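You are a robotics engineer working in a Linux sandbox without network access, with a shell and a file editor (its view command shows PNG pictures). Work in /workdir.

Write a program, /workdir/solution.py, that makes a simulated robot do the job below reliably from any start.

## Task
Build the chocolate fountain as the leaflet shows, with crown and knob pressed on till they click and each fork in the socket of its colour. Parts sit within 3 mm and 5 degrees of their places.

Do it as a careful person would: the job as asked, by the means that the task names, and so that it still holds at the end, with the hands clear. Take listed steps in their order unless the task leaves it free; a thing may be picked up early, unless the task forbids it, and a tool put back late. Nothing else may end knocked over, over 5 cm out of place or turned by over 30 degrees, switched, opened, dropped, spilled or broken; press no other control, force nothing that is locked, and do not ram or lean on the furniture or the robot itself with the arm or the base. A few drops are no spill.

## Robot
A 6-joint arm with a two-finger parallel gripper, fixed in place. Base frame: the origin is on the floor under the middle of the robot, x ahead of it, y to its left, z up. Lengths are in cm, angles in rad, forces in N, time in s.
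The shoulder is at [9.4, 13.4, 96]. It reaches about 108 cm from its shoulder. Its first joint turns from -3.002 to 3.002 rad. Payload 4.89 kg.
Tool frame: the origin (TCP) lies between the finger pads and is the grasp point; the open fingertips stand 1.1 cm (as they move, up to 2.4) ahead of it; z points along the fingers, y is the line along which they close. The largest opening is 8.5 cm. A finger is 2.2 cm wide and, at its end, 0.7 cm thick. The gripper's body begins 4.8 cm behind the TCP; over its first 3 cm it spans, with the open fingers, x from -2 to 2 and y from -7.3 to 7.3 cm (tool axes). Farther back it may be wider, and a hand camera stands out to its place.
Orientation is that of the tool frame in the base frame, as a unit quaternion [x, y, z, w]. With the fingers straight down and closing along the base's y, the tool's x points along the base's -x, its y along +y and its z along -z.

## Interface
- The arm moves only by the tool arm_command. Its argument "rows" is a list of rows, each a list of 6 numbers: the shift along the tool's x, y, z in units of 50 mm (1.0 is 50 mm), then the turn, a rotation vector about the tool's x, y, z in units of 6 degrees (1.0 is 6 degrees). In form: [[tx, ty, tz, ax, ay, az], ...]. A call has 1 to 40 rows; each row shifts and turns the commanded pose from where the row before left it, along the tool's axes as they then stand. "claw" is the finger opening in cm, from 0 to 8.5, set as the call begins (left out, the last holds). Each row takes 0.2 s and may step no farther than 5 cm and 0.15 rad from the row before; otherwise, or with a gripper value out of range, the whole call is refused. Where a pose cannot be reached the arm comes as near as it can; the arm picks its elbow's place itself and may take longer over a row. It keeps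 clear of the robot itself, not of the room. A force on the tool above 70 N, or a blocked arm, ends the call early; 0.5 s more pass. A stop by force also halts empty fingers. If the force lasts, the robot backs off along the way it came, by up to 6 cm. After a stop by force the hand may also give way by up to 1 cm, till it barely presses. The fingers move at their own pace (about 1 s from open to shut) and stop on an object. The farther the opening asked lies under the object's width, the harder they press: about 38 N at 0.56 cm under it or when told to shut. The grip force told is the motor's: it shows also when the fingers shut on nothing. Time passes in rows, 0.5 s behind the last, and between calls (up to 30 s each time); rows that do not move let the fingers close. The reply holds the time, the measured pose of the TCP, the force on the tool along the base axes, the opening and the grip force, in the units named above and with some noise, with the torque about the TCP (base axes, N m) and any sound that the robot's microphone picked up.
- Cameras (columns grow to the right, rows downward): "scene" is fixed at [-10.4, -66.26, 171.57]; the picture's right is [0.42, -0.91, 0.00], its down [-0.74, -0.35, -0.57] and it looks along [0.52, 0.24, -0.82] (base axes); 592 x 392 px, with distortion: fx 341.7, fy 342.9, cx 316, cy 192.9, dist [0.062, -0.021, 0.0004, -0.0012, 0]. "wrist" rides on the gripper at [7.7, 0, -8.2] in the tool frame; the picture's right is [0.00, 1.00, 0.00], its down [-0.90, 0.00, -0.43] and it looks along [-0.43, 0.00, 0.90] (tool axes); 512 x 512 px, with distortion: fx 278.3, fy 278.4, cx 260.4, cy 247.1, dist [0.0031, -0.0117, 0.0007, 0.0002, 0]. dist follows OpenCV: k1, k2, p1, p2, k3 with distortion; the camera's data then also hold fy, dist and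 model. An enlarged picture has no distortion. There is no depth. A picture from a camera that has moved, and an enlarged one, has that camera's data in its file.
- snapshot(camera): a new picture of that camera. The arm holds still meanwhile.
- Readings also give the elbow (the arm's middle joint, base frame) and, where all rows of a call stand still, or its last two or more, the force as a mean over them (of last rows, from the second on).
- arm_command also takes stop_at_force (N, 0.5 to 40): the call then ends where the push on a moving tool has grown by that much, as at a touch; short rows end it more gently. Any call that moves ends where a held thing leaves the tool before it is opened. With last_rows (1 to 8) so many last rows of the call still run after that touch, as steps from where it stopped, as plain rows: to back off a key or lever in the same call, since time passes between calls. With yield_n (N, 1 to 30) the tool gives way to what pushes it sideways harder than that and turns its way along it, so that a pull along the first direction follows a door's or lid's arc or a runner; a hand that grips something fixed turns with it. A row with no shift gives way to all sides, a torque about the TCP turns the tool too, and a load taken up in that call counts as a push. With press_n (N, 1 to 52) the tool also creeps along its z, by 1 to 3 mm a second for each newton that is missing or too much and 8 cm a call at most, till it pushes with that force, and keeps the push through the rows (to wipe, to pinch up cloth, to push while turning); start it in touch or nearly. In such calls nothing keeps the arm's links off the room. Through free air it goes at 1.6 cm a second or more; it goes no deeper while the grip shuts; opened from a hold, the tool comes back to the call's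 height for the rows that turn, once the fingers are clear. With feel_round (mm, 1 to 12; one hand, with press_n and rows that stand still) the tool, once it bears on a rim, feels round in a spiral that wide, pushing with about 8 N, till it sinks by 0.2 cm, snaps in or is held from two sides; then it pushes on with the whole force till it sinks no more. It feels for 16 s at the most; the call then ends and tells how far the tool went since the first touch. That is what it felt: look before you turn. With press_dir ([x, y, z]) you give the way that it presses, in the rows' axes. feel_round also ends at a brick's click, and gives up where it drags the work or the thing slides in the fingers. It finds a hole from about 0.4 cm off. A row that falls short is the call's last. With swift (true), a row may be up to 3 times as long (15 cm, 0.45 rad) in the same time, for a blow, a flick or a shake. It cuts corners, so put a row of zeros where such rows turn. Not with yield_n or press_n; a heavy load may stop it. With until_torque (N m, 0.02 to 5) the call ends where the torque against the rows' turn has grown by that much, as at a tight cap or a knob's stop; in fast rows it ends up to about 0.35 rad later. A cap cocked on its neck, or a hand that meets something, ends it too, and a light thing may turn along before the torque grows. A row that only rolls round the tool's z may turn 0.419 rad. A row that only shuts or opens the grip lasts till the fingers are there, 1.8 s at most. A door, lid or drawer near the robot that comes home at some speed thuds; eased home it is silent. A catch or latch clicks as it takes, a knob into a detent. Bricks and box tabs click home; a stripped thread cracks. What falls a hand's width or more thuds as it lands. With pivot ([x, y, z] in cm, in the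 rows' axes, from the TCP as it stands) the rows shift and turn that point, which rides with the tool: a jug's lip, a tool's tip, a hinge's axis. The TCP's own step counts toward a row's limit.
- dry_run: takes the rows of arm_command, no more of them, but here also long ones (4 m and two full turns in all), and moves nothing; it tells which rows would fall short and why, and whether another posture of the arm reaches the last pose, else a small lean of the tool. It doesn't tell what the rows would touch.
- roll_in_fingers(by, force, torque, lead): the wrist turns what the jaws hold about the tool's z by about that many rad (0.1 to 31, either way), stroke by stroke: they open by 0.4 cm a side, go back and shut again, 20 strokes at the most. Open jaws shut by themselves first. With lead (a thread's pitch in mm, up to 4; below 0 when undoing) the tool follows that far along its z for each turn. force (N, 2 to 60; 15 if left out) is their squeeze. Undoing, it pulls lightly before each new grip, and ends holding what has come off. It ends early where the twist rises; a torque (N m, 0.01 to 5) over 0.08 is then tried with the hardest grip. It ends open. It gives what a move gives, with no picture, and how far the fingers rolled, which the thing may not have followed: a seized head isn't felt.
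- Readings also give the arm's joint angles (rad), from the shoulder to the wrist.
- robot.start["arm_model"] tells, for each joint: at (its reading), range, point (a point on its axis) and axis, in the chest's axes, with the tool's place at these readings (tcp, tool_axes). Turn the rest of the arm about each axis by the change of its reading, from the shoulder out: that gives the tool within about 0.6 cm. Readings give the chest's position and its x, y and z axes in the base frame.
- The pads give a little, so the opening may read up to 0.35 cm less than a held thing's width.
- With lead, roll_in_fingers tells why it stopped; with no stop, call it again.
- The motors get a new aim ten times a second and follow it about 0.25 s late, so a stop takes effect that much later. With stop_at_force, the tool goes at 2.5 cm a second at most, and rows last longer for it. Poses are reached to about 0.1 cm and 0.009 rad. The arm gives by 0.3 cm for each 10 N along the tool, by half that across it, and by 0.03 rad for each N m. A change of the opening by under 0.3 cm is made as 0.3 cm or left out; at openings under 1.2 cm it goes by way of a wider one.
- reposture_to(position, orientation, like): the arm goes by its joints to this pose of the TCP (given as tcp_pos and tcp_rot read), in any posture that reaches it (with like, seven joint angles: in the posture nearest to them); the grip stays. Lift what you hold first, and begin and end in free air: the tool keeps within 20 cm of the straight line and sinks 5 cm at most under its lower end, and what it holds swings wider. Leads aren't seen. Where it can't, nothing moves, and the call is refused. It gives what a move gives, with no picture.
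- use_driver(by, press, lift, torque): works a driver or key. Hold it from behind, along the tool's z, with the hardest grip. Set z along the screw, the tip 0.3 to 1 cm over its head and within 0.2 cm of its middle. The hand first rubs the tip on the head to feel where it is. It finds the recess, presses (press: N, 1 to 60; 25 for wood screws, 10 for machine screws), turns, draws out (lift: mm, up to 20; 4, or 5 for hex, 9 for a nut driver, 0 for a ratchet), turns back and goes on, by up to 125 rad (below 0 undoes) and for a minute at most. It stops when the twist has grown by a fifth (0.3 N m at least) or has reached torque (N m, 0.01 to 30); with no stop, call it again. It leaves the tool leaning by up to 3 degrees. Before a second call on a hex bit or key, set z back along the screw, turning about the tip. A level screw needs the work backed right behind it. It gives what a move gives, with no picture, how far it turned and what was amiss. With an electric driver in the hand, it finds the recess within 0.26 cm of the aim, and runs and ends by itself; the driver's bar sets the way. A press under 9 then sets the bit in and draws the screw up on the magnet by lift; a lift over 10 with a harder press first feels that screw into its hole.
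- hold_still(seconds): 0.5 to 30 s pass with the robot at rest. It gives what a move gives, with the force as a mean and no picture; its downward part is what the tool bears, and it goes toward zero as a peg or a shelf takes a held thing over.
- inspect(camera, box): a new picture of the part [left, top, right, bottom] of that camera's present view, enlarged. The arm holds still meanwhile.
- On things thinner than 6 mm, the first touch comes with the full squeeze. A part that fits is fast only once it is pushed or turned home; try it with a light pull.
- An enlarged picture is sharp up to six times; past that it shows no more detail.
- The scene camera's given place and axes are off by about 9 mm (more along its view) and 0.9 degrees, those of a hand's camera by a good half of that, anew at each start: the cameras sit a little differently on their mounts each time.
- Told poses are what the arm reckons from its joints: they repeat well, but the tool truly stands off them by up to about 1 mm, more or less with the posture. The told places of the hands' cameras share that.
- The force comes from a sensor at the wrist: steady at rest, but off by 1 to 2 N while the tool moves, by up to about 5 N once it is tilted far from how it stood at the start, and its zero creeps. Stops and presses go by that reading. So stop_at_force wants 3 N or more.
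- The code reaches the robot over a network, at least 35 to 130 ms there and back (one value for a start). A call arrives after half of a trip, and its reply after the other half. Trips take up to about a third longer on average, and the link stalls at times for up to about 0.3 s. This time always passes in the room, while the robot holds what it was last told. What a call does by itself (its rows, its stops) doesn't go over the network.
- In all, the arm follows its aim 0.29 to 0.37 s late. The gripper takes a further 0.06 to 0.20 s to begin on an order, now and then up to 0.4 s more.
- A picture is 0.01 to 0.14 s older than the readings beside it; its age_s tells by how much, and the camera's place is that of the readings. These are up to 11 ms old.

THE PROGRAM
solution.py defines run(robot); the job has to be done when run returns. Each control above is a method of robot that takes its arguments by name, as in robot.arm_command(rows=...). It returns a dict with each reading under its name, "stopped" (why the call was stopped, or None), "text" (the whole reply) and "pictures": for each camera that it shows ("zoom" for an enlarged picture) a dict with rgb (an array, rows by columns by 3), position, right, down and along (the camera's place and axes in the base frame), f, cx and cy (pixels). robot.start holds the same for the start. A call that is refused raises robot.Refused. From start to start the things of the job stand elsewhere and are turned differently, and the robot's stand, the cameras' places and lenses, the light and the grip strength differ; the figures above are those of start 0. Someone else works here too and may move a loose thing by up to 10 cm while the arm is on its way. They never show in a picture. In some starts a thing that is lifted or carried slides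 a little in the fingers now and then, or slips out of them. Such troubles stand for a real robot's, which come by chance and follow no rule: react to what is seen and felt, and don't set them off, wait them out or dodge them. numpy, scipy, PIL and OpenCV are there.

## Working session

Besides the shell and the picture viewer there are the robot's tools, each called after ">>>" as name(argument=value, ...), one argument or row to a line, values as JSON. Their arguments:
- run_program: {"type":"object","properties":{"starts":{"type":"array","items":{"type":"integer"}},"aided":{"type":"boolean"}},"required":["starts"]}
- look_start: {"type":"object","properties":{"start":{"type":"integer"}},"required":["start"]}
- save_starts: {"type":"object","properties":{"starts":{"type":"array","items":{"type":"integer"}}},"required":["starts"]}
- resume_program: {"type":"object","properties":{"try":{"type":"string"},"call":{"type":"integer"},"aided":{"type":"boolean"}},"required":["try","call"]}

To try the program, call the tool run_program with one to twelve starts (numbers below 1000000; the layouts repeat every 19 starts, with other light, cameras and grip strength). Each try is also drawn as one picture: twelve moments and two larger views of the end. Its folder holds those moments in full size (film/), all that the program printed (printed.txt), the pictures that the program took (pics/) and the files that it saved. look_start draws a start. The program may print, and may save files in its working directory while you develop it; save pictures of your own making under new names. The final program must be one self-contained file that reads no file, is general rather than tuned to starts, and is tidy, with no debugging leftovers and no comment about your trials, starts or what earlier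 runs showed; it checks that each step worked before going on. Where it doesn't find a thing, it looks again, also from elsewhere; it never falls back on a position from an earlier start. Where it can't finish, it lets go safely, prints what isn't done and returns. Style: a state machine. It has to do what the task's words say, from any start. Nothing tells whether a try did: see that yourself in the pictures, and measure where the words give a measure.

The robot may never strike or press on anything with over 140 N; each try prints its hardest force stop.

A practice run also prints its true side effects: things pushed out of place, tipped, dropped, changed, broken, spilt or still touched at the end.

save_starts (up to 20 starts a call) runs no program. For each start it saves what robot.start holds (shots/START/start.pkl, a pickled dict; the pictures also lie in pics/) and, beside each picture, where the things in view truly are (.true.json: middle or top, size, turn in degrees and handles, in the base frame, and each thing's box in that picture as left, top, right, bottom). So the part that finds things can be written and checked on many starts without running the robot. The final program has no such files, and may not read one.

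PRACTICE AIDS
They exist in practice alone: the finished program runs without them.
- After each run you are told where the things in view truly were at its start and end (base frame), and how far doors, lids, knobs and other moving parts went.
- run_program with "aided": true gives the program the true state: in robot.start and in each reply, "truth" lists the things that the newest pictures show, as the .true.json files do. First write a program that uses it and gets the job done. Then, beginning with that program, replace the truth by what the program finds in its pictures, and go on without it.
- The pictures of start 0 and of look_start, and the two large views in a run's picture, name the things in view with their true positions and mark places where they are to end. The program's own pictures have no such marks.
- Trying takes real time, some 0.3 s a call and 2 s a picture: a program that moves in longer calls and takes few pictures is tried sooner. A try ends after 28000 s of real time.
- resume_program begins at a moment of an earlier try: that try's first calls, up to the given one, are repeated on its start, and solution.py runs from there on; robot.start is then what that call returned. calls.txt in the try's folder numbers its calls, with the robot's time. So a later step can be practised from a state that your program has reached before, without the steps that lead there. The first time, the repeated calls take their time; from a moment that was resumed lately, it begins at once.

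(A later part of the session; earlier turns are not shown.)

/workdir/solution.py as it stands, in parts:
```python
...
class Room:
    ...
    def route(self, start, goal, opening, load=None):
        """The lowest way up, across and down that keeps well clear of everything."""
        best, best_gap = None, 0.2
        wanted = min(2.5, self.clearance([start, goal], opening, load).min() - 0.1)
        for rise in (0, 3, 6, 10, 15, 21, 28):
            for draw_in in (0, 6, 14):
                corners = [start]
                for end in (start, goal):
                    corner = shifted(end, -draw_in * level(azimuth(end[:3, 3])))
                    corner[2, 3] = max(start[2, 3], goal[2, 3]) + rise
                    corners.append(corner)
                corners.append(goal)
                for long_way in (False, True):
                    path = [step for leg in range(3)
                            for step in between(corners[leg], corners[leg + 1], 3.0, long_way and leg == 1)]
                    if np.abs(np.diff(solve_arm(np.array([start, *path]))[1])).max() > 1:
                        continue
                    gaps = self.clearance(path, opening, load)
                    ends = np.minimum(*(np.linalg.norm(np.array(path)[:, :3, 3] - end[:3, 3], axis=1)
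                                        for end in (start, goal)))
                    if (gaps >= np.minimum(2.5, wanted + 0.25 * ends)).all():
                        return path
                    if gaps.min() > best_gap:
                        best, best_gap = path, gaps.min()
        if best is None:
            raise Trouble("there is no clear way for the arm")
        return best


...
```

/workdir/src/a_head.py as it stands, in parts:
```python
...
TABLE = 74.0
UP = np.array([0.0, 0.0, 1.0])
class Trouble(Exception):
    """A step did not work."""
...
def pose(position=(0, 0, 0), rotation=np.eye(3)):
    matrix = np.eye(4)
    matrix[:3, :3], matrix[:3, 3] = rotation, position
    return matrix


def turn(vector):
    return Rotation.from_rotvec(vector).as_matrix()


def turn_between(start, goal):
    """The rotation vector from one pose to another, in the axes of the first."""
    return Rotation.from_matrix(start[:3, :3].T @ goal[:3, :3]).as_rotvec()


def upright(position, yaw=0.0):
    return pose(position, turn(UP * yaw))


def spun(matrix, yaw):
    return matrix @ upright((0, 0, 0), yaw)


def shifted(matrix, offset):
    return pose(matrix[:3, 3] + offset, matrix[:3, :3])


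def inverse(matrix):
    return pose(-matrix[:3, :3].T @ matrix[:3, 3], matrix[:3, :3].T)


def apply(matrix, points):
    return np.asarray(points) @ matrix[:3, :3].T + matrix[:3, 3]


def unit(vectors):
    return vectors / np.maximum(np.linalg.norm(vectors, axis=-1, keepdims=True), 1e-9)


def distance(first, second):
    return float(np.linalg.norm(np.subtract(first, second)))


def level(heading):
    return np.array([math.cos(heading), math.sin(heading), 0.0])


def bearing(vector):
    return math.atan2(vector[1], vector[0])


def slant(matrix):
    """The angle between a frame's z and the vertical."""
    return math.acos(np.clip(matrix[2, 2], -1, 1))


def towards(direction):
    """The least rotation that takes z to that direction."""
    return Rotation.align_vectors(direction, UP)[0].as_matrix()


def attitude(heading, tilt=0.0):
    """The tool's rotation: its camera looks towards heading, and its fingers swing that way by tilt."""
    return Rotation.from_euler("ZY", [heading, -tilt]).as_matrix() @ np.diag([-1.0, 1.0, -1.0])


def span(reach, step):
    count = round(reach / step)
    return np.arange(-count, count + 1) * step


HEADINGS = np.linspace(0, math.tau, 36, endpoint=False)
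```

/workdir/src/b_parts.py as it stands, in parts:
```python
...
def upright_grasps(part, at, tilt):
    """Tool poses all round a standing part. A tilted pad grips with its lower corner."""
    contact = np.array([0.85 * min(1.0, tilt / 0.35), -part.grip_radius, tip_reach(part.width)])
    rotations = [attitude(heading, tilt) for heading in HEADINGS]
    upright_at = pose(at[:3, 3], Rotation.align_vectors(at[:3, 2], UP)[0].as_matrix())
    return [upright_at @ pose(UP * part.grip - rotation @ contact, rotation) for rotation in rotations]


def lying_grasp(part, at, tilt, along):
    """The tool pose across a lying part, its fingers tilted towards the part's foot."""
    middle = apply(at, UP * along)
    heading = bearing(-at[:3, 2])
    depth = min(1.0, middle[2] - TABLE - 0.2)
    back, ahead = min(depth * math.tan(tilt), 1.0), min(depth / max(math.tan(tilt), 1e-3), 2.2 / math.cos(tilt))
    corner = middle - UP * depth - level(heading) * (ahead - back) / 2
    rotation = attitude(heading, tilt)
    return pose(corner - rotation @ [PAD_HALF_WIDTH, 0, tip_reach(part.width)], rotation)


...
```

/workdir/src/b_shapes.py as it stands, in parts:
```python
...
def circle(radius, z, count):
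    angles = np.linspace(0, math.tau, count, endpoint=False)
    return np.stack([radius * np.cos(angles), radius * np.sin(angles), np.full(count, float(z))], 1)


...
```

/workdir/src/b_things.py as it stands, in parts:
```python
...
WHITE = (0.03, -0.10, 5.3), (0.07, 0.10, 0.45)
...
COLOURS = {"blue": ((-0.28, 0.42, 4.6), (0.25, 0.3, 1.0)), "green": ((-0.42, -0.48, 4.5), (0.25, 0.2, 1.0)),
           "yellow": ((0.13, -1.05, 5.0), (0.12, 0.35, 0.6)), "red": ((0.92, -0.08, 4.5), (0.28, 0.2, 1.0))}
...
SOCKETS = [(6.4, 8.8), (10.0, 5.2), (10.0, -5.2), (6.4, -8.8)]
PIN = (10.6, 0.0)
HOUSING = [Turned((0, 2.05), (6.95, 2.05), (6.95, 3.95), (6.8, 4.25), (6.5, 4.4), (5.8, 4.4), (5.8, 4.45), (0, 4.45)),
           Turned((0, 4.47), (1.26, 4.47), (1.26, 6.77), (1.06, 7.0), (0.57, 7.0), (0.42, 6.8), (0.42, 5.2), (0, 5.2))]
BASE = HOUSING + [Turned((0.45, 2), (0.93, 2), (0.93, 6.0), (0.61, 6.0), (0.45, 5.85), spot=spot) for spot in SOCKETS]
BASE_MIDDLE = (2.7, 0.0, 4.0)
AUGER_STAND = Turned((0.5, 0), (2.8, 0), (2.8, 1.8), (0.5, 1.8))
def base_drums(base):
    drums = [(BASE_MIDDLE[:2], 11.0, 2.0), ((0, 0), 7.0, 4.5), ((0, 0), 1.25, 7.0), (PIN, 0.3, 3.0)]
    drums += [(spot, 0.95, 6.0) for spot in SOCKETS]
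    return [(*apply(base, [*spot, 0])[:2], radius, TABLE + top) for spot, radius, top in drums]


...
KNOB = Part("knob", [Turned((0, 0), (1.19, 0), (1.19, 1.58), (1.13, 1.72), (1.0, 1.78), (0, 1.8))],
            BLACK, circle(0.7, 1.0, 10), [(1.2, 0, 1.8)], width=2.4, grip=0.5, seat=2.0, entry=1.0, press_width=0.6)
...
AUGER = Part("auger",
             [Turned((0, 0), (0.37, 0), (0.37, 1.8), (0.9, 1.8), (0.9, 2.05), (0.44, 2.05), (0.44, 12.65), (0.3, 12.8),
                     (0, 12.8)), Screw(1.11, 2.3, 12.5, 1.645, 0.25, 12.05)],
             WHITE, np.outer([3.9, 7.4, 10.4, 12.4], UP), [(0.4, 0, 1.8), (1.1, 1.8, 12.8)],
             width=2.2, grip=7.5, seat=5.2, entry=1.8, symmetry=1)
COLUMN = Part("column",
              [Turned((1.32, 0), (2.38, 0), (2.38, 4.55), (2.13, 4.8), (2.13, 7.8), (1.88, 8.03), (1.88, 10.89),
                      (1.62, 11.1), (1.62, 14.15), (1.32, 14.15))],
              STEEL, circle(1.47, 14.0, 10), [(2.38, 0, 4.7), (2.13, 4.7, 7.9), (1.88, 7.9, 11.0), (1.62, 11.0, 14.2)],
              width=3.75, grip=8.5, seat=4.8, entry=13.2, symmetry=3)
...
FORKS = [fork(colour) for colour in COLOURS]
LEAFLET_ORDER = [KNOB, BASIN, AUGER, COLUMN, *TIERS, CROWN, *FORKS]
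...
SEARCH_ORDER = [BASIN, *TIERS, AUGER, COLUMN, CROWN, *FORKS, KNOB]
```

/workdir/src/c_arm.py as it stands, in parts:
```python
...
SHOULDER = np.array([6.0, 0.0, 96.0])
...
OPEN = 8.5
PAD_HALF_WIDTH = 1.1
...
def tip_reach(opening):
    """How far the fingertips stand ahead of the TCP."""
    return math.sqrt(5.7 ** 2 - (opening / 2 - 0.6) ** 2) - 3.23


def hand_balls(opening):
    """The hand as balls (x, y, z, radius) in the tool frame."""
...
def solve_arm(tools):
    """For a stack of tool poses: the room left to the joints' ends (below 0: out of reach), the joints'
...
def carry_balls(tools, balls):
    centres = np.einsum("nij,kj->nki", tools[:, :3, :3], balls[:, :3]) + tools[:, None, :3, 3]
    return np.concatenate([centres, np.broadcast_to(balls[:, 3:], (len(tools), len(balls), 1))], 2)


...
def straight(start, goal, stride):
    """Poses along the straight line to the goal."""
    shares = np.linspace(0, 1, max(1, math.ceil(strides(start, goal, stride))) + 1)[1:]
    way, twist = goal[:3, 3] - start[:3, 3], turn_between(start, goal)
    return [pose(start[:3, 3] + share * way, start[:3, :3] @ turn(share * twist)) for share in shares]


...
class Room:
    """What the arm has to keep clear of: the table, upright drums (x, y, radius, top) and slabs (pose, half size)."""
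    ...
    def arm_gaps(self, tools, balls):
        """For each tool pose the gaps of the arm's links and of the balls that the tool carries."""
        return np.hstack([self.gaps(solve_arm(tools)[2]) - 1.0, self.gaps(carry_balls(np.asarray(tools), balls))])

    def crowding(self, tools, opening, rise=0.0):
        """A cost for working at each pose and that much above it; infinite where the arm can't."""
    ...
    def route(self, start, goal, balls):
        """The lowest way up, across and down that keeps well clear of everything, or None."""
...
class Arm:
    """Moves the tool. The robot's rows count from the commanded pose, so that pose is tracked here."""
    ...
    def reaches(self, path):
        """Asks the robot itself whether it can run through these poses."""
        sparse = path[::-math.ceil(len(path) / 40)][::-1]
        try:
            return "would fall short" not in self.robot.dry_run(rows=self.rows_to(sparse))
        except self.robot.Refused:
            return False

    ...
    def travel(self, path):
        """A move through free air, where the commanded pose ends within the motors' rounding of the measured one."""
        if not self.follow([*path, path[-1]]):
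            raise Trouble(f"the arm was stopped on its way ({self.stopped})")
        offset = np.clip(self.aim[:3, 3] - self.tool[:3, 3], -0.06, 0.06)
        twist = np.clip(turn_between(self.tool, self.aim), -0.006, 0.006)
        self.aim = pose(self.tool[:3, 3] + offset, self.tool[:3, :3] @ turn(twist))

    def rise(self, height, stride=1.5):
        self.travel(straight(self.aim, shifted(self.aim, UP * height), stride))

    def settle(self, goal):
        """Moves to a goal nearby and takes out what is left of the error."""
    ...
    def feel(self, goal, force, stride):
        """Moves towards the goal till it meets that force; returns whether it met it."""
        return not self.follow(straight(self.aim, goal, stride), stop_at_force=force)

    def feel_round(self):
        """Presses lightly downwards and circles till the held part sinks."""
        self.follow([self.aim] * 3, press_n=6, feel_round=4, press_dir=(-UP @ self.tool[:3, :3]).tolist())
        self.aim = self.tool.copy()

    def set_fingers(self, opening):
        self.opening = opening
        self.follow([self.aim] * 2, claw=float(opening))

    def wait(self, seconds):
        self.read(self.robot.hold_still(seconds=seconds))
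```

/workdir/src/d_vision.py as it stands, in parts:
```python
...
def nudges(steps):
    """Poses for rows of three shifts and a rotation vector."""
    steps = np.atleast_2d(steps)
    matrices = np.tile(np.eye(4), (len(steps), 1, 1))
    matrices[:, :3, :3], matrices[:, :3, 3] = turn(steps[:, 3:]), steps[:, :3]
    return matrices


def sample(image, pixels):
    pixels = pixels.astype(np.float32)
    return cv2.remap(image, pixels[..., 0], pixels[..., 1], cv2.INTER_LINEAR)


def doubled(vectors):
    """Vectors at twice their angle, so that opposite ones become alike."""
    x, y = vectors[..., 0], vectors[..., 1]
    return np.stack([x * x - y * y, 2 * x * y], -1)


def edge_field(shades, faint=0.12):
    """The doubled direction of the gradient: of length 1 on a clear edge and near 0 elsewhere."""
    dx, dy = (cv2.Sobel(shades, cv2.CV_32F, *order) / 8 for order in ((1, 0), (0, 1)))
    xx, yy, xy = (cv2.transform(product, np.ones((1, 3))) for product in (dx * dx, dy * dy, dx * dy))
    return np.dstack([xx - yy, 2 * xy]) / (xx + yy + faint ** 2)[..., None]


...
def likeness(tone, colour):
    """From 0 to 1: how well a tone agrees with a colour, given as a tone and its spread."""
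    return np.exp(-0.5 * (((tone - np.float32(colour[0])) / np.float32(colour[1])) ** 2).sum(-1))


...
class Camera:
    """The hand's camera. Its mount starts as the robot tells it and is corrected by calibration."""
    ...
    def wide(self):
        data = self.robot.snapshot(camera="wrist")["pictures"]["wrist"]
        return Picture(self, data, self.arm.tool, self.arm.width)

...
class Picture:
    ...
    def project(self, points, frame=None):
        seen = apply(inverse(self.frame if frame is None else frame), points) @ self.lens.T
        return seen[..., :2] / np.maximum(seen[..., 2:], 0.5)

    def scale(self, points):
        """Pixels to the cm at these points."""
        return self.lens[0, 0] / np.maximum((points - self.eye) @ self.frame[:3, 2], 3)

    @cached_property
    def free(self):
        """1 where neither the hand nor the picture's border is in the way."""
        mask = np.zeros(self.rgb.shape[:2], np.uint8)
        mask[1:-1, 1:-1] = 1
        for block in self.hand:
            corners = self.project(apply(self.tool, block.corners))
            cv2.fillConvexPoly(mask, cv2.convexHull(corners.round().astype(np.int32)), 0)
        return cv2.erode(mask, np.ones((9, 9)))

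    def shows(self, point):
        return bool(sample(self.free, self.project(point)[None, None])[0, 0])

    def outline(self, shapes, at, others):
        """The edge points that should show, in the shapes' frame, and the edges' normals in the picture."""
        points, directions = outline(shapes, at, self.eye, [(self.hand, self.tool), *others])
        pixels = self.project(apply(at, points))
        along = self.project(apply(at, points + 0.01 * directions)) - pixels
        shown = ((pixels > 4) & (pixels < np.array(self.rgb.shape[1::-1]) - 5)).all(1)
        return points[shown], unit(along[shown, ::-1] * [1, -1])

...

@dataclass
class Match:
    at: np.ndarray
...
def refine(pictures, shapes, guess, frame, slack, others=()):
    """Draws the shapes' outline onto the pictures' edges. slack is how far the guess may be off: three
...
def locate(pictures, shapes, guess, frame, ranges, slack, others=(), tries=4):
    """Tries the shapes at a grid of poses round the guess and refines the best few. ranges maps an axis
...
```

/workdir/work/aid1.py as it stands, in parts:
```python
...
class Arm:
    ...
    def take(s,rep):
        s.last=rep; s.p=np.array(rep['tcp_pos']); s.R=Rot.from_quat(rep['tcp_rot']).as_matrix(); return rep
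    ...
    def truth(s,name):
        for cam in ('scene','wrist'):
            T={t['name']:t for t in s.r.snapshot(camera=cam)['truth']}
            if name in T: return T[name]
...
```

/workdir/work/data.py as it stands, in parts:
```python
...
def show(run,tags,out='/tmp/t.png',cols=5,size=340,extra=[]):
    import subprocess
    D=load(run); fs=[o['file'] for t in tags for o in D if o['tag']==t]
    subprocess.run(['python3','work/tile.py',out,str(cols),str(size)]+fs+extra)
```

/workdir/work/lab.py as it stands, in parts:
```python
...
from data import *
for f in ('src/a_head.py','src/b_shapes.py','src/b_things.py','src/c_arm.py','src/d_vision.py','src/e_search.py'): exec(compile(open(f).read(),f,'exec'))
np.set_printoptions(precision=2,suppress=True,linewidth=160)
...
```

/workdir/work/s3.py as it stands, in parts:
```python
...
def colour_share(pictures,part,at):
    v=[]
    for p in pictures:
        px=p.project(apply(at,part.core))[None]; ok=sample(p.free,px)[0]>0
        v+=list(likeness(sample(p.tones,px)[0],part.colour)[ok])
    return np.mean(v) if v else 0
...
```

```bash
cd /workdir; cat > src/e_search.py <<'E'


# ---------------------------------------------------------------- searching the table

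WORKPLACE = (55.0, -45.0), 70.0
LEAFLET_SIZE, LEAFLET_LEAN = np.array([1.6, 43.0, 33.0]), 0.6


class TopView:
    """Pictures laid onto level planes and blended: a map of a square of the table. A screen's corners mark
    something that is left out of each picture."""

    CELL = 0.25

    def __init__(self, pictures, middle, reach, screen=None):
        self.pictures, self.layers = pictures, {}
        self.masks = [picture.free if screen is None else picture.without(picture.free, screen) for picture in pictures]
        steps = np.arange(-reach, reach, self.CELL)
        self.spots = np.dstack(np.meshgrid(middle[0] + steps, middle[1] + steps, [TABLE])).astype(np.float32)

    def layer(self, height):
        """The edge field and the tones on the plane that high over the table."""
        if height not in self.layers:
            points, edges, tone, total = self.spots + UP * height, 0, 0, 1e-3
            for picture, mask in zip(self.pictures, self.masks):
                pixels = picture.project(points)
                steep = np.maximum(unit(picture.eye - points)[..., 2], 0)
                weight = (sample(mask, pixels) * steep ** 4)[..., None].astype(np.float32)
                edges += weight * edge_field(sample(picture.shades, pixels), 0.25)
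                tone += weight * sample(picture.tones, pixels)
                total += weight
            self.layers[height] = edges / total, tone / total
        return self.layers[height]

    def gather(self, points, weights, maps):
        """For each spot, the mean of weights times maps(layer) at the points, counted from that spot."""
        half = int(np.abs(points[:, :2]).max() / self.CELL) + 2
        heights, total = np.round((points[:, 2] - TABLE) * 2) / 2, 0
        for height in np.unique(heights):
            kernel = np.zeros((2 * half + 1, 2 * half + 1, weights.shape[1]), np.float32)
            column, row = (np.round(points[heights == height, :2] / self.CELL).astype(int) + half).T
            np.add.at(kernel, (row, column), weights[heights == height] / len(points))
            for k, values in enumerate(maps(*self.layer(height))):
                total += cv2.filter2D(values, -1, kernel[..., k], borderType=cv2.BORDER_CONSTANT)
        return total

    def edge_match(self, points, directions):
        return self.gather(points, -doubled(directions), lambda edges, _: cv2.split(edges))

    def colour_match(self, points, colour):
        return self.gather(points, np.ones((len(points), 1)), lambda _, tone: [likeness(tone, colour)])

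    def match(self, shapes, at, core, colour):
        """For each spot, how well shapes that rest like this fit there in outline and colour."""
        points, directions = outline(shapes, at, at[:3, 3] + [0.1, 0, 500])
        points, core = apply(at, points), apply(at, core)
        if slant(at) > 1:
            points[:, 2] = core[:, 2] = at[2, 3]
        return self.edge_match(points, directions @ at[:3, :3].T) * (0.25 + self.colour_match(core, colour))

    def read(self, scores, points):
        return sample(scores, (points - self.spots[0, 0]) / self.CELL)

    def peaks(self, scores, count):
        """The best spots, as shifts from the origin, and their scores."""
        found = np.flatnonzero(scores == cv2.dilate(scores, np.ones((11, 11))))
        found = found[np.argsort(-scores.ravel()[found])[:count]]
        return [(self.spots.reshape(-1, 3)[k] * [1, 1, 0], float(scores.ravel()[k])) for k in found]


def spot_base(picture):
    """The best fit of the base in one picture: first its round housing, then the turn that suits its sockets."""
    view = TopView([picture], *WORKPLACE)
    hub = view.peaks(view.match(HOUSING, upright(UP * TABLE), circle(6.4, 4.2, 24), WHITE), 1)[0][0] + UP * TABLE
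    ring = circle(0.93, TABLE + 6, 24)
    scores = view.edge_match(ring, unit(np.cross(UP, ring)))
    scores += sum(view.colour_match(ring * [0.8, 0.8, 1], colour) for colour in COLOURS.values())
    guesses = [upright(hub, yaw) for yaw in span(math.pi, 0.03)]
    sockets = np.array([apply(guess, [(*spot, 0) for spot in SOCKETS]) for guess in guesses])
    best = view.read(cv2.dilate(scores, np.ones((3, 3))), sockets).sum(1).argmax()
    return sight_base(picture, guesses[best], 0.8)


def sight_base(picture, guess, reach):
    """Fits the base in one picture, letting it be off in all the ways that a wrong camera mount would show."""
    middle = apply(guess, BASE_MIDDLE)
    ranges = {0: span(reach, 0.2), 1: span(reach, 0.2), 2: span(2.1, 0.7), 5: span(0.06, 0.03)}
    return locate([picture], BASE, guess, pose(middle, towards(picture.eye - middle)), ranges, [1, 1, 1, 0.02, 0.02, 0.03])


def calibrate(camera, sightings, guess):
    """Corrects the camera's mount so that the sightings (picture, match) of the base agree; returns its pose."""
    marks, told = np.vstack([circle(7, 4, 6), [(*spot, 6) for spot in SOCKETS]]), camera.mount

    def poses(values):
        return guess @ upright((*values[:2], 0), values[2]), told @ nudges(values[3:])[0]

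    def misfit(values):
        base, mount = poses(values)
        errors = [values[3:] / [1, 1, 1.5, 0.02, 0.02, 0.02]]
        for picture, match in sightings:
            seen = apply(match.at, marks)
            error = picture.project(apply(base, marks), picture.tool @ mount) - picture.project(seen)
            errors.append(error.ravel() / max(1.0, 0.1 * picture.scale(seen).mean()))
        return np.concatenate(errors)

    base, camera.mount = poses(least_squares(misfit, np.zeros(9), loss="soft_l1").x)
    return base


def match_sockets(pictures, base):
    """Each fork's socket, by colour."""
    fits = [[colour_share(pictures, apply(base, circle(0.7, 5.0, 12) + [*spot, 0]), part.colour) for spot in SOCKETS]
            for part in FORKS]
    return {FORKS[row]: SOCKETS[column] for row, column in zip(*linear_sum_assignment(fits, maximize=True))}


def find_table(view, base):
    """The pose of the table's top, x pointing away from the robot, and half its depth and length."""
    tone = cv2.blur(view.layer(0.0)[1], (5, 5))
    wood = np.median(view.read(tone, apply(base, circle(14, 0, 60) + BASE_MIDDLE)[None])[0], axis=0)
    mask = np.uint8((tone[..., 0] > wood[0] - 0.07) & (tone[..., 2] < wood[2] + 0.45))
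    mask = cv2.morphologyEx(mask, cv2.MORPH_OPEN, np.ones((17, 17)))
    contour = max(cv2.findContours(mask, cv2.RETR_EXTERNAL, cv2.CHAIN_APPROX_SIMPLE)[0], key=cv2.contourArea)
    corners = cv2.boxPoints(cv2.minAreaRect(contour)) * view.CELL + view.spots[0, 0, :2]
    middle = np.array([*corners.mean(0), TABLE])
    depth, length = sorted([corners[1] - corners[0], corners[2] - corners[1]], key=np.linalg.norm)
    depth *= np.sign(depth @ (middle - SHOULDER)[:2])
    return upright(middle, bearing(depth)), np.linalg.norm([depth, length], axis=1) / 2


def find_leaflet(view, heading):
    """The pose of the leaflet's middle, from its lower edge: white paper with wood before it and beside it."""
    across, beside, candidates = span(20, 1.0), [-24, -23, -22, 22, 23, 24], []
    for yaw in heading + span(0.3, 0.03):
        at = upright(UP * TABLE, yaw)
        edge, paper, before, flanks = (apply(at, [(x, y, 0) for x in depths for y in sides]) for depths, sides in
                                       (([0], across), ([0.75, 2], across), ([-1, -2], across), ([0.5, 1.5], beside)))
        scores = view.edge_match(edge, np.tile(at[:3, 1], (len(edge), 1))) + view.colour_match(paper, WHITE)
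        scores -= view.colour_match(before, WHITE) + view.colour_match(flanks, WHITE) / 2
        candidates += [(score, shifted(at, spot)) for spot, score in view.peaks(scores, 1)]
    lower_edge = max(candidates, key=lambda candidate: candidate[0])[1]
    return lower_edge @ pose((0.4, 0, 0), turn([0, LEAFLET_LEAN, 0])) @ pose(UP * 16.1)


def lying(part, height):
    """Poses all round of a part that lies with its middle that high over the origin."""
    rotations = [turn(UP * yaw) @ turn([0, math.pi / 2, 0]) for yaw in HEADINGS]
    return [pose(UP * (TABLE + height) - rotation[:, 2] * part.height / 2, rotation) for rotation in rotations]


def rests(part, fallen):
    """The poses in which a part rests over the origin: as it was laid out, or after a fall."""
    if not fallen:
        return lying(part, 2.0) if part in FORKS else [upright(UP * (TABLE + 0.6 * (part is AUGER)))]
    if part.height > part.radius:
        return lying(part, part.radius)
    return [upright(UP * (TABLE + height)) for height in (1.0, 2.5, 4.5)]


def fit_resting(pictures, part, guess, reach, others, free=False):
    """Fits a part that rests about like the guess. Only if it is free may its height and slant change."""
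    frame = upright(part.middle(guess), bearing(guess[:3, 2]))
    ranges, slack = {0: span(reach, 0.1), 1: span(reach, 0.1)}, np.array([0.5, 0.5, 0, 0, 0, 0])
    lies = slant(guess) > 1
    if lies:
        ranges[5], slack[5] = span(0.09, 0.03), 0.1
    if part is AUGER:
        ranges[3 if lies else 5], slack[3 if lies else 5] = span(math.pi, 0.4), 1.0
    if free:
        ranges.update({0: span(reach, 0.2), 1: span(reach, 0.2), 2: span(1.0, 0.25), 4: span(0.24, 0.08)})
        slack[2], slack[4] = 0.5, 0.1
        if not lies and part is not AUGER:
            ranges[3], slack[3] = span(0.24, 0.08), 0.1
    match = locate(pictures, part.shapes, guess, frame, ranges, slack, others, tries=2)
    return match if colour_share(pictures, apply(match.at, part.core), part.colour) > 0.2 else Match(guess, 0.0, 0)


def search(view, part, allowed, others, fallen):
    """The best fit of a part, among the spots that look most like it from above."""
    shapes = [*part.shapes, AUGER_STAND] if part is AUGER and not fallen else part.shapes
    candidates = [(score, shifted(at, spot)) for at in rests(part, fallen)
                  for spot, score in view.peaks(view.match(shapes, at, part.core, part.colour) * allowed, 3)]
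    best, best_merit = Match(None, 0.0, 0), 0.0
    for score, guess in sorted(candidates, key=lambda candidate: -candidate[0])[:3]:
        middle = part.middle(guess)
        pictures = sorted((picture for picture in view.pictures if picture.shows(middle)),
                          key=lambda picture: distance(picture.eye, middle))[:3]
        if pictures and score > best_merit:
            match = fit_resting(pictures, part, guess, 0.8 if fallen else 0.4, others, free=fallen)
            if score * match.support > best_merit:
                best, best_merit = match, score * match.support
    return best


def face_window(picture, column):
    """Turns the column's frame so that its x points through one of the three dark windows in its foot."""
    def brightness(heights):
        rings = np.array([apply(column, circle(COLUMN.radius, z, 360)) for z in heights])
        return sample(picture.tones, picture.project(rings))[..., 2].mean(0)

    facing = circle(1, 0, 360) @ unit(apply(inverse(column), picture.eye) * [1, 1, 0])
    weight = np.maximum(facing - 0.2, 0).reshape(3, -1)
    darker = (brightness([1.3, 1.5]) - brightness([0.4, 0.6, 0.8])).reshape(3, -1)
    darker = uniform_filter1d((darker * weight).sum(0) / weight.sum(0), 37, mode="wrap")
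    return spun(column, math.radians(darker.argmax()))


def fit_held(picture, part, expected, others):
    """Fits a part in the fingers: where it should be, or else slid and swivelled between the pads."""
    tool = picture.tool
    across = unit(np.cross(tool[:3, 1], expected[:3, 2]))
    frame = pose(apply(tool, UP * (tip_reach(part.width) - 0.8)),
                 np.column_stack([across, np.cross(expected[:3, 2], across), expected[:3, 2]]))
    firm = {0: span(0.24, 0.08), 1: span(0.08, 0.08), 2: span(0.24, 0.08)}
    slid = {0: span(0.9 if part in FORKS else 0.3, 0.1), 2: np.arange(-0.3 * part.height, 0.4, 0.12), 4: span(0.4, 0.025)}
    slack = np.array([0.15, 0.1, 0.2, 0.015, 0.03, 0.1 if part is AUGER else 0.01])
    if part.grip_radius:
        firm = {0: span(0.15, 0.15), 2: span(0.3, 0.15), 3: span(0.2, 0.02), 4: span(0.1, 0.025)}
        slid.update({0: span(0.3, 0.3), 3: span(0.3, 0.025), 4: span(0.3, 0.03)})
        slack[2:5] = 0.3, 0.1, 0.1
    first, second = (locate([picture], part.shapes, expected, frame, ranges, slack, others, tries=3) for ranges in (firm, slid))
    return second if second.support > first.support + 0.08 and second.points > 0.7 * first.points else first
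E
python3 - <<'E'
s=open('src/d_vision.py').read()
a=s.index("    @cached_property\n    def free"); b=s.index("    def shows(")
s=s[:a]+'''    def without(self, mask, corners):
        pixels = self.project(corners).round().astype(np.int32)
        return cv2.fillConvexPoly(mask.copy(), cv2.convexHull(pixels), 0)

    @cached_property
    def free(self):
        """1 where neither the hand nor the picture's border is in the way."""
        mask = np.pad(np.ones(np.subtract(self.rgb.shape[:2], 2), np.uint8), 1)
        for block in self.hand:
            mask = self.without(mask, apply(self.tool, block.corners))
        return cv2.erode(mask, np.ones((9, 9)))

'''+s[b:]
s=s.replace('''@dataclass
class Match:''','''def colour_share(pictures, points, colour):
    """How well the pictures show that colour at the points."""
    shares = []
    for picture in pictures:
        pixels = picture.project(points)[None]
        shares += likeness(sample(picture.tones, pixels), colour)[sample(picture.free, pixels) > 0].tolist()
    return np.mean(shares) if shares else 0.0


@dataclass
class Match:''')
open('src/d_vision.py','w').write(s)
E
cat > src/f_plan.py <<'E'


# ---------------------------------------------------------------- what is where, and how to take it

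class Scene:
    """What is known of the table. Loose parts have poses in the robot's frame, fitted ones in the base's."""

    def __init__(self):
        self.base = self.table = self.half_table = self.leaflet = self.auger_stand = None
        self.sockets, self.loose, self.fitted = {}, {}, {}

    def survey_furniture(self, pictures):
        view = TopView(pictures, *WORKPLACE)
        self.table, self.half_table = find_table(view, self.base)
        self.leaflet = find_leaflet(view, bearing(self.table[:3, 0]))

    def seat(self, part):
        spot = PIN if part is KNOB else self.sockets.get(part, (0, 0))
        return self.base @ pose((*spot, part.seat))

    def places(self, without=None):
        places = {**self.loose, **{part: self.base @ at for part, at in self.fitted.items()}}
        return {part: at for part, at in places.items() if part is not without}

    def bodies(self, without=None):
        """Everything that may hide a part from the camera."""
        return [(BASE, self.base), *((part.shapes, at) for part, at in self.places(without).items())]

    def room(self, without=None):
        """Besides the things on it, the table has walls behind it and to its left, and a neighbour to its right."""
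        drums = base_drums(self.base) + [drum for part, at in self.places(without).items() for drum in part.drums(at)]
        if self.auger_stand is not None:
            drums.append((*self.auger_stand[:2], AUGER_STAND.radius, TABLE + 2.4))
        depth, length = self.half_table
        beyond = [((depth + 101, 0, 0), (100, 300, 200)), ((0, length + 101, 0), (300, 100, 200)),
                  ((0, -length - 105, 0), (depth, 100, 18))]
        return Room(drums, [(self.leaflet, LEAFLET_SIZE / 2), *((self.table @ pose(at), size) for at, size in beyond)])

    def top_view(self, pictures, middle, reach):
        corners = [LEAFLET_SIZE / 2 * (x, y, z) for x in (-1, 1) for y in (-1, 1) for z in (-1, 1)]
        return TopView(pictures, middle, reach, apply(self.leaflet, corners))

    def find(self, view, part):
        """Searches the view for a loose part, where no other part is known to be."""
        allowed = (np.abs(apply(inverse(self.table), view.spots)[..., :2]) < self.half_table).all(-1)
        taken = [(*self.base[:2, 3], 1.5), *((*self.seat(other)[:2, 3], 1.5) for other in self.fitted)]
        taken += [drum[:3] for other, at in self.loose.items() if other is not part for drum in other.drums(at)]
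        if self.auger_stand is not None and part is not AUGER:
            taken.append((*self.auger_stand[:2], AUGER_STAND.radius))
        for x, y, radius in taken if part not in FORKS else ():
            allowed &= np.hypot(view.spots[..., 0] - x, view.spots[..., 1] - y) > radius
        match = search(view, part, allowed, self.bodies(part), fallen=False)
        if match.support < 0.7:
            other = search(view, part, allowed, self.bodies(part), fallen=True)
            match = other if other.support > match.support + 0.1 else match
        return match

    def put(self, part, at):
        self.loose[part] = at
        if part is AUGER and slant(at) < 0.1:
            self.auger_stand = at[:3, 3]


def survey_poses(round_number):
    """An inner and an outer arc of poses high over the table; each round has its own."""
    shift = (0, 0.2, -0.2)[round_number % 3]
    inner = [(angle, 55, -0.17) for angle in (-0.26, -0.79, -1.31)]
    outer = [(angle, 79, 0.17) for angle in (-1.26, -0.79, -0.31)]
    return [pose(SHOULDER + radius * level(angle + shift / 2) + UP * 19, attitude(angle - 2 * shift, tilt))
            for angle, radius, tilt in inner + outer]


def viewpoints(room, target, away, count):
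    """Tool poses whose camera sees the target from that far away: from above, then from far apart sides."""
    eye, sight = np.array([7.7, 0, -8.2]), np.array([-math.sin(0.26), 0, math.cos(0.26)])
    rotations = [attitude(heading, tilt) for tilt in (-0.26, 0.0, 0.3) for heading in HEADINGS[::2]]
    tools = np.array([pose(target - rotation @ (eye + away * sight), rotation) for rotation in rotations])
    costs = room.crowding(tools, OPEN)
    tools, costs = tools[costs < 6], costs[costs < 6]
    if not len(tools):
        return []
    sights = tools[:, :3, :3] @ sight
    chosen = [np.argmin(sights[:, 2] + 0.01 * costs)]
    for _ in range(count - 1):
        apart = np.linalg.norm(sights[:, None] - sights[chosen], axis=2).min(1)
        chosen.append(np.argmax(apart - 0.03 * costs))
    tools = tools[sorted(set(chosen))]
    return list(tools[np.argsort(solve_arm(tools)[1][:, 5])])


def standing_grasps(part, at, tilt):
    """Tool poses all round a standing part. A tilted pad grips with its lower corner."""
    contact = np.array([0.85 * min(1.0, tilt / 0.35), -part.grip_radius, tip_reach(part.width)])
    rotations = [attitude(heading, tilt) for heading in HEADINGS]
    frame = pose(at[:3, 3], towards(at[:3, 2]))
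    return [frame @ pose(UP * part.grip - rotation @ contact, rotation) for rotation in rotations]


def lying_grasps(part, at, tilt):
    """The tool pose across a lying part, its fingers tilted towards the part's foot."""
    middle, heading = apply(at, UP * max(part.grip, part.height / 2)), bearing(-at[:3, 2])
    depth = min(1.0, middle[2] - TABLE - 0.2)
    back, ahead = min(depth * math.tan(tilt), 1.0), min(depth / math.tan(tilt), 2.2 / math.cos(tilt))
    corner = middle - UP * depth - level(heading) * (ahead - back) / 2
    rotation = attitude(heading, tilt)
    return [pose(corner - rotation @ [PAD_HALF_WIDTH, 0, tip_reach(part.width)], rotation)]


def seat_turns(room, part, seat, held):
    """The seat turned all round, with the cost of fitting a part that is held like this, cheapest first.
    A part that isn't round should face as in the leaflet."""
    seats = [spun(seat, yaw) for yaw in HEADINGS]
    costs = room.crowding([shifted(at, UP * part.let_go) @ inverse(held) for at in seats],
                          part.opening, part.entry - part.let_go + 3)
    costs += 40 * (np.cos(part.symmetry * HEADINGS) < 0.999)
    return [(costs[k], seats[k]) for k in np.argsort(costs) if np.isfinite(costs[k])]


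@dataclass
class Plan:
    cost: float
    held: np.ndarray  # the part's pose in the tool frame
    seat: np.ndarray  # the pose in which it is to end
    lead_in: float    # how far over the grasp the fingertips are clear of the part


def plans(room, part, at, seat):
    """The ways to take a part that also let the hand fit it, cheapest first."""
    if slant(at) > 1:
        choices = [(lying_grasps(part, at, tilt), 60 * abs(tilt - 0.6)) for tilt in np.arange(0.05, 1.0, 0.11)]
        lead_in = part.radius + 1.9
    else:
        choices = [(standing_grasps(part, at, tilt), 170 * tilt) for tilt in (0, 0.26, 0.44, 0.61, 0.79)]
        lead_in = part.height - part.grip + 0.8
    found = []
    for grasps, awkwardness in choices:
        costs = room.crowding(grasps, part.opening, lead_in + 1) + awkwardness
        for k in np.argsort(costs)[:18:3]:
            if np.isfinite(costs[k]):
                held = inverse(grasps[k]) @ at
                found += [Plan(costs[k] + cost, held, turned, lead_in) for cost, turned in seat_turns(room, part, seat, held)[:6:2]]
    return sorted(found, key=lambda plan: plan.cost)
E
cat > src/g_job.py <<'E'


# ---------------------------------------------------------------- the job

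class State(Enum):
    SURVEY = auto()     # picture the whole table
    CALIBRATE = auto()  # find the base, and correct the camera's mount on it
    MAP = auto()        # find the loose parts
    CHOOSE = auto()     # pick the leaflet's next step
    APPROACH = auto()   # look at the part from close by
    GRASP = auto()
    CARRY = auto()
    ALIGN = auto()      # measure the part in the fingers, and the base under it
    FIT = auto()
    PRESS = auto()
    VERIFY = auto()
    RECOVER = auto()    # get clear after a trouble
    SEARCH = auto()     # look round for a part that isn't where it should be
    PUT_BACK = auto()
    INSPECT = auto()    # look over the finished fountain
    PARK = auto()
    DONE = auto()


class Job:
    MOST_TROUBLES = 12  # for each part
    MOST_SURVEYS = 3    # in a row that miss what is needed
    SEEN = 0.55         # the least support of a match that is believed

    def __init__(self, robot):
        self.robot, self.arm, self.scene = robot, Arm(robot), Scene()
        self.camera = Camera(robot, self.arm)
        self.pictures, self.vain_surveys = [], 0
        self.part = self.plan = None
        self.held = None  # the part's pose in the tool frame while the fingers have it
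        self.clicked, self.troubles, self.refits = set(), Counter(), 0

    def run(self):
        state = State.SURVEY
        while state is not State.DONE:
            try:
                state = getattr(self, state.name.lower())()
            except (Trouble, self.robot.Refused) as trouble:
                print(f"{self.part.name if self.part else 'table'}, {state.name.lower()}: {trouble}")
                self.troubles[self.part] += 1
                beyond_help = state is State.PARK or self.troubles[self.part] > self.MOST_TROUBLES + 3
                state = State.DONE if beyond_help else State.RECOVER
        missing = [part.name for part in LEAFLET_ORDER if part not in self.scene.fitted]
        print(f"Not done: {', '.join(missing)}." if missing else "The fountain is built.")

    # ------------------------------------------------------------ helpers

    def carried_balls(self, opening, held):
        balls = hand_balls(opening)
        return balls if held is None else np.vstack([balls, carry_balls(held[None], self.part.balls)[0]])

    def room(self):
        if self.scene.base is None:
            return Room([(*WORKPLACE[0], WORKPLACE[1], TABLE + 27)], [])
        return self.scene.room(None if self.held is None else self.part)

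    def route_to(self, goal):
        opening = self.arm.opening if self.held is None else self.part.width
        return self.room().route(self.arm.aim, goal, self.carried_balls(opening, self.held))

    def go(self, goal):
        path = self.route_to(goal)
        if path is None:
            raise Trouble("there is no clear way for the arm")
        self.arm.travel(path)

    def look_round(self, tools, take):
        """A picture from each of the poses that the arm can get to."""
        if self.arm.opening < OPEN - 0.1:
            self.arm.set_fingers(OPEN)
        pictures = []
        for tool in tools:
            path = self.route_to(tool)
            if path is not None and self.arm.reaches(path):
                self.arm.travel(path)
                pictures.append(take())
        if not pictures:
            raise Trouble("there is no place to look from")
        return pictures

    def look_at_part(self, reach):
        """Measures the loose part from where the hand is; returns how far it lies from where it was believed to."""
        part, believed = self.part, self.scene.loose[self.part]
        picture = self.camera.close(part.hull(believed), reach + 0.5)
        match = fit_resting([picture], part, believed, reach, self.scene.bodies(part))
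        if match.support < self.SEEN:
            raise Trouble("it is not where it was seen")
        self.scene.put(part, face_window(picture, match.at) if part is COLUMN else match.at)
        return distance(part.middle(match.at), part.middle(believed))

    def grasp_pose(self):
        return self.scene.loose[self.part] @ inverse(self.plan.held)

    def over(self, seat, held, margin):
        """The tool's pose that holds the part that far over where it begins to slide on."""
        return shifted(seat, UP * (self.part.entry + margin)) @ inverse(held)

    def make_plan(self):
        """Chooses the cheapest grasp with which the robot can run the whole way to the seat."""
        part, room = self.part, self.scene.room(self.part)
        for self.plan in plans(room, part, self.scene.loose[part], self.scene.seat(part))[:12]:
            grasp, held, seat = self.grasp_pose(), self.plan.held, self.plan.seat
            there = self.route_to(shifted(grasp, UP * self.plan.lead_in))
            onwards = room.route(shifted(grasp, UP * 3), self.over(seat, held, 3), self.carried_balls(part.width, held))
            if there and onwards and self.arm.reaches([*there, grasp, *onwards, seat @ inverse(held)]):
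                return
        raise Trouble("there is no way to take it")

    def check_grip(self):
        if self.arm.width < 0.12:
            raise Trouble("the fingers are empty")

    def lift_clear(self):
        """Goes straight up till the hand and its load are free of everything, as far as the arm reaches."""
        room, balls = self.room(), self.carried_balls(self.arm.width, self.held)
        tools = [shifted(self.arm.aim, UP * height) for height in np.arange(3.0, 21.0)]
        tools = [tool for tool, reach in zip(tools, solve_arm(tools)[0]) if reach > -0.05]
        if tools:
            free = room.arm_gaps(tools, balls).min(1) > 0.5
            self.arm.travel(straight(self.arm.aim, tools[free.argmax()], 1.2))

    def lower(self, goal):
        """Feels the held part down to the tool's goal, circling where it meets a rim; returns whether it got there."""
        arm, overshoot = self.arm, 0.0 if self.part.let_go else 0.3
        for _ in range(3):
            below = pose((*arm.aim[:2, 3], goal[2, 3] - overshoot), goal[:3, :3])
            if not arm.feel(below, 5, 0.25) or arm.tool[2, 3] < goal[2, 3] + 0.3:
                return True
            arm.feel_round()
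            self.check_grip()
            if arm.tool[2, 3] < goal[2, 3] + 0.35:
                return True
        return False

    def release(self):
        self.held = None
        self.arm.set_fingers(min(OPEN, max(self.part.opening, self.arm.width + 1)))
        self.arm.rise(self.part.height - self.part.grip + 2)

    def fit_seated(self, pictures, part, at):
        ranges = {5: span(math.pi, 0.2)} if part is AUGER else {2: [0.0]}
        slack = [0.1, 0.1, 0.2, 0.04, 0.04, float(part is AUGER)]
        return locate(pictures, part.shapes, at, at, ranges, slack, self.scene.bodies(part), tries=2)

    def is_seated(self, part, match):
        off = distance(part.middle(match.at), part.middle(self.scene.seat(part)))
        return match.support >= self.SEEN and off < 0.45 and slant(match.at) < 0.08

    def note_fitted(self):
        self.scene.loose.pop(self.part, None)
        self.scene.fitted[self.part] = inverse(self.scene.base) @ self.scene.seat(self.part)
        return State.CHOOSE

    # ------------------------------------------------------------ states

    def survey(self):
        if self.vain_surveys >= self.MOST_SURVEYS:
            print(f"The {self.part.name if self.part else 'base'} is nowhere to be seen.")
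            return State.PARK
        self.pictures = self.look_round(survey_poses(self.vain_surveys), self.camera.wide)
        self.vain_surveys += 1
        return State.MAP if self.scene.sockets else State.CALIBRATE

    def calibrate(self):
        scene = self.scene
        sightings = [(picture, spot_base(picture)) for picture in self.pictures]
        sightings = [(picture, match) for picture, match in sightings if match.support > 0.62 and match.points > 500]
        if not sightings:
            return State.SURVEY
        best = max((match for _, match in sightings), key=lambda match: match.support * match.points).at
        scene.base = upright((*best[:2, 3], TABLE), bearing(best[:3, 0]))
        scene.survey_furniture(self.pictures)
        rim = apply(scene.base, circle(11, 0, 12) + BASE_MIDDLE)
        pictures = self.look_round(viewpoints(scene.room(), rim.mean(0), 34, 4), lambda: self.camera.close(rim, 2))
        close = [(picture, sight_base(picture, scene.base, 2.4)) for picture in pictures]
        close = [(picture, match) for picture, match in close if match.support > 0.65]
        if len(close) < 2:
            return State.SURVEY
        scene.base = calibrate(self.camera, sightings + close, scene.base)
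        scene.sockets = match_sockets([picture for picture, _ in close], scene.base)
        scene.survey_furniture(self.pictures)
        return State.MAP

    def map(self):
        view = self.scene.top_view(self.pictures, *WORKPLACE)
        for part in SEARCH_ORDER:
            if part not in self.scene.fitted:
                match = self.scene.find(view, part)
                if match.support >= self.SEEN - 0.05:
                    self.scene.put(part, match.at)
        return State.CHOOSE

    def choose(self):
        to_do = [part for part in LEAFLET_ORDER if part not in self.scene.fitted]
        if not to_do:
            return State.INSPECT
        self.part = to_do[0]
        unseen = [part for part in to_do if part not in self.scene.loose]
        # A tall part that has not been seen could be knocked over.
        if self.part in unseen or {AUGER, COLUMN} & set(unseen):
            return State.SURVEY
        self.vain_surveys = 0
        return State.APPROACH

    def approach(self):
        self.make_plan()
        hovers = [shifted(self.grasp_pose(), UP * (self.plan.lead_in + height)) for height in (5, 3, 1)]
        hover = next(tool for tool in hovers if solve_arm([tool])[0][0] > 0)
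        self.go(hover)
        self.arm.set_fingers(max(self.part.opening, 6.0))
        self.look_at_part(1.0)
        return State.GRASP

    def grasp(self):
        arm, part = self.arm, self.part
        arm.set_fingers(part.opening)
        self.make_plan()
        self.go(shifted(self.grasp_pose(), UP * self.plan.lead_in))
        if self.look_at_part(0.6) > 0.3:
            raise Trouble("it is moving")
        goal = self.grasp_pose()
        arm.settle(shifted(goal, UP * self.plan.lead_in))
        if arm.feel(goal, 5, 0.5) and arm.tool[2, 3] > goal[2, 3] + 0.3:
            raise Trouble("the fingers meet something on their way down")
        arm.set_fingers(0)
        if not max(part.width - 0.5, 0.12) < arm.width < part.width + 0.4:
            raise Trouble("the fingers have not closed on it")
        self.held, self.refits = inverse(arm.tool) @ self.scene.loose[part], 0
        if not part.grip_radius:
            self.held[1, 3] -= apply(self.held, UP * part.grip)[1]
        return State.CARRY

    def carry(self):
        self.lift_clear()
        self.go(self.over(self.plan.seat, self.held, 3))
        return State.ALIGN

    def align(self):
        arm, part, scene = self.arm, self.part, self.scene
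        self.check_grip()
        self.follow_base()
        for _ in range(3):
            expected = arm.tool @ self.held
            picture = self.camera.close(part.hull(expected), 1.0 + 0.15 * part.height)
            match = fit_held(picture, part, expected, ())
            if match.support < self.SEEN:
                raise Trouble("it can't be made out in the fingers")
            self.held = inverse(arm.tool) @ match.at
            self.choose_turn()
            goal = self.over(self.plan.seat, self.held, 0.8)
            if distance(match.at[:3, 3], expected[:3, 3]) < 0.5 and slant(match.at) < 0.03:
                break
            self.go(shifted(goal, UP))
        self.go(shifted(goal, UP * 0.5))
        arm.settle(goal)
        return State.FIT

    def follow_base(self):
        """Checks that the base still stands where it did, and corrects its pose if it has been moved."""
        scene, picture = self.scene, self.camera.wide()
        others = [*scene.bodies(self.part)[1:], (self.part.shapes, self.arm.tool @ self.held)]
        slack, seat = [0.3, 0.3, 0, 0, 0, 0.03], scene.seat(self.part)
        match = refine([picture], BASE, scene.base, scene.base, slack, others)
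        if match.support < 0.45 and match.points > 150:
            ranges = {0: span(10, 0.25), 1: span(10, 0.25), 5: span(0.4, 0.04)}
            match = locate([picture], BASE, scene.base, scene.base, ranges, slack, others)
        change = match.at @ inverse(scene.base)
        if match.support > 0.6 and match.points > 150 and distance((change @ seat)[:3, 3], seat[:3, 3]) > 0.25:
            scene.base, self.plan.seat = match.at, change @ self.plan.seat

    def choose_turn(self):
        """Keeps the planned turn of the seat if the hand still gets there, else takes the next best."""
        part, room, planned = self.part, self.room(), self.plan.seat
        seats = [seat for _, seat in seat_turns(room, part, self.scene.seat(part), self.held)]
        seats.sort(key=lambda seat: not np.allclose(seat, planned, atol=0.01))
        for seat in seats[:8]:
            path = self.route_to(self.over(seat, self.held, 1.5))
            if path and self.arm.reaches([*path, seat @ inverse(self.held)]):
                self.plan.seat = seat
                return
        raise Trouble("the hand can't get to the seat with it")

    def fit(self):
        self.arm.sounds.clear()
        goal = shifted(self.plan.seat, UP * self.part.let_go) @ inverse(self.held)
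        if not self.lower(goal):
            raise Trouble("it does not go down onto its seat")
        self.check_grip()
        self.scene.loose[self.part] = self.plan.seat
        self.release()
        return State.PRESS if self.part.press_width else State.VERIFY

    def press(self):
        arm, part = self.arm, self.part
        top = apply(self.scene.seat(part), UP * part.height)
        rotations = [attitude(heading, tilt) for tilt in (0, 0.15) for heading in HEADINGS]
        tools = [pose(top - rotation[:, 2] * tip_reach(part.press_width), rotation) for rotation in rotations]
        costs = self.scene.room(part).crowding(tools, part.press_width, 3) + 200 * np.array([1 + tool[2, 2] for tool in tools])
        tool = tools[np.argmin(costs + np.abs(solve_arm(tools)[1][:, 5] - solve_arm([arm.aim])[1][0, 5]))]
        arm.set_fingers(part.press_width)
        self.go(shifted(tool, UP * 2))
        arm.settle(shifted(tool, UP * 1.2))
        for force in (6, 12, 18, 26, 34):
            if "snap" not in arm.sounds:
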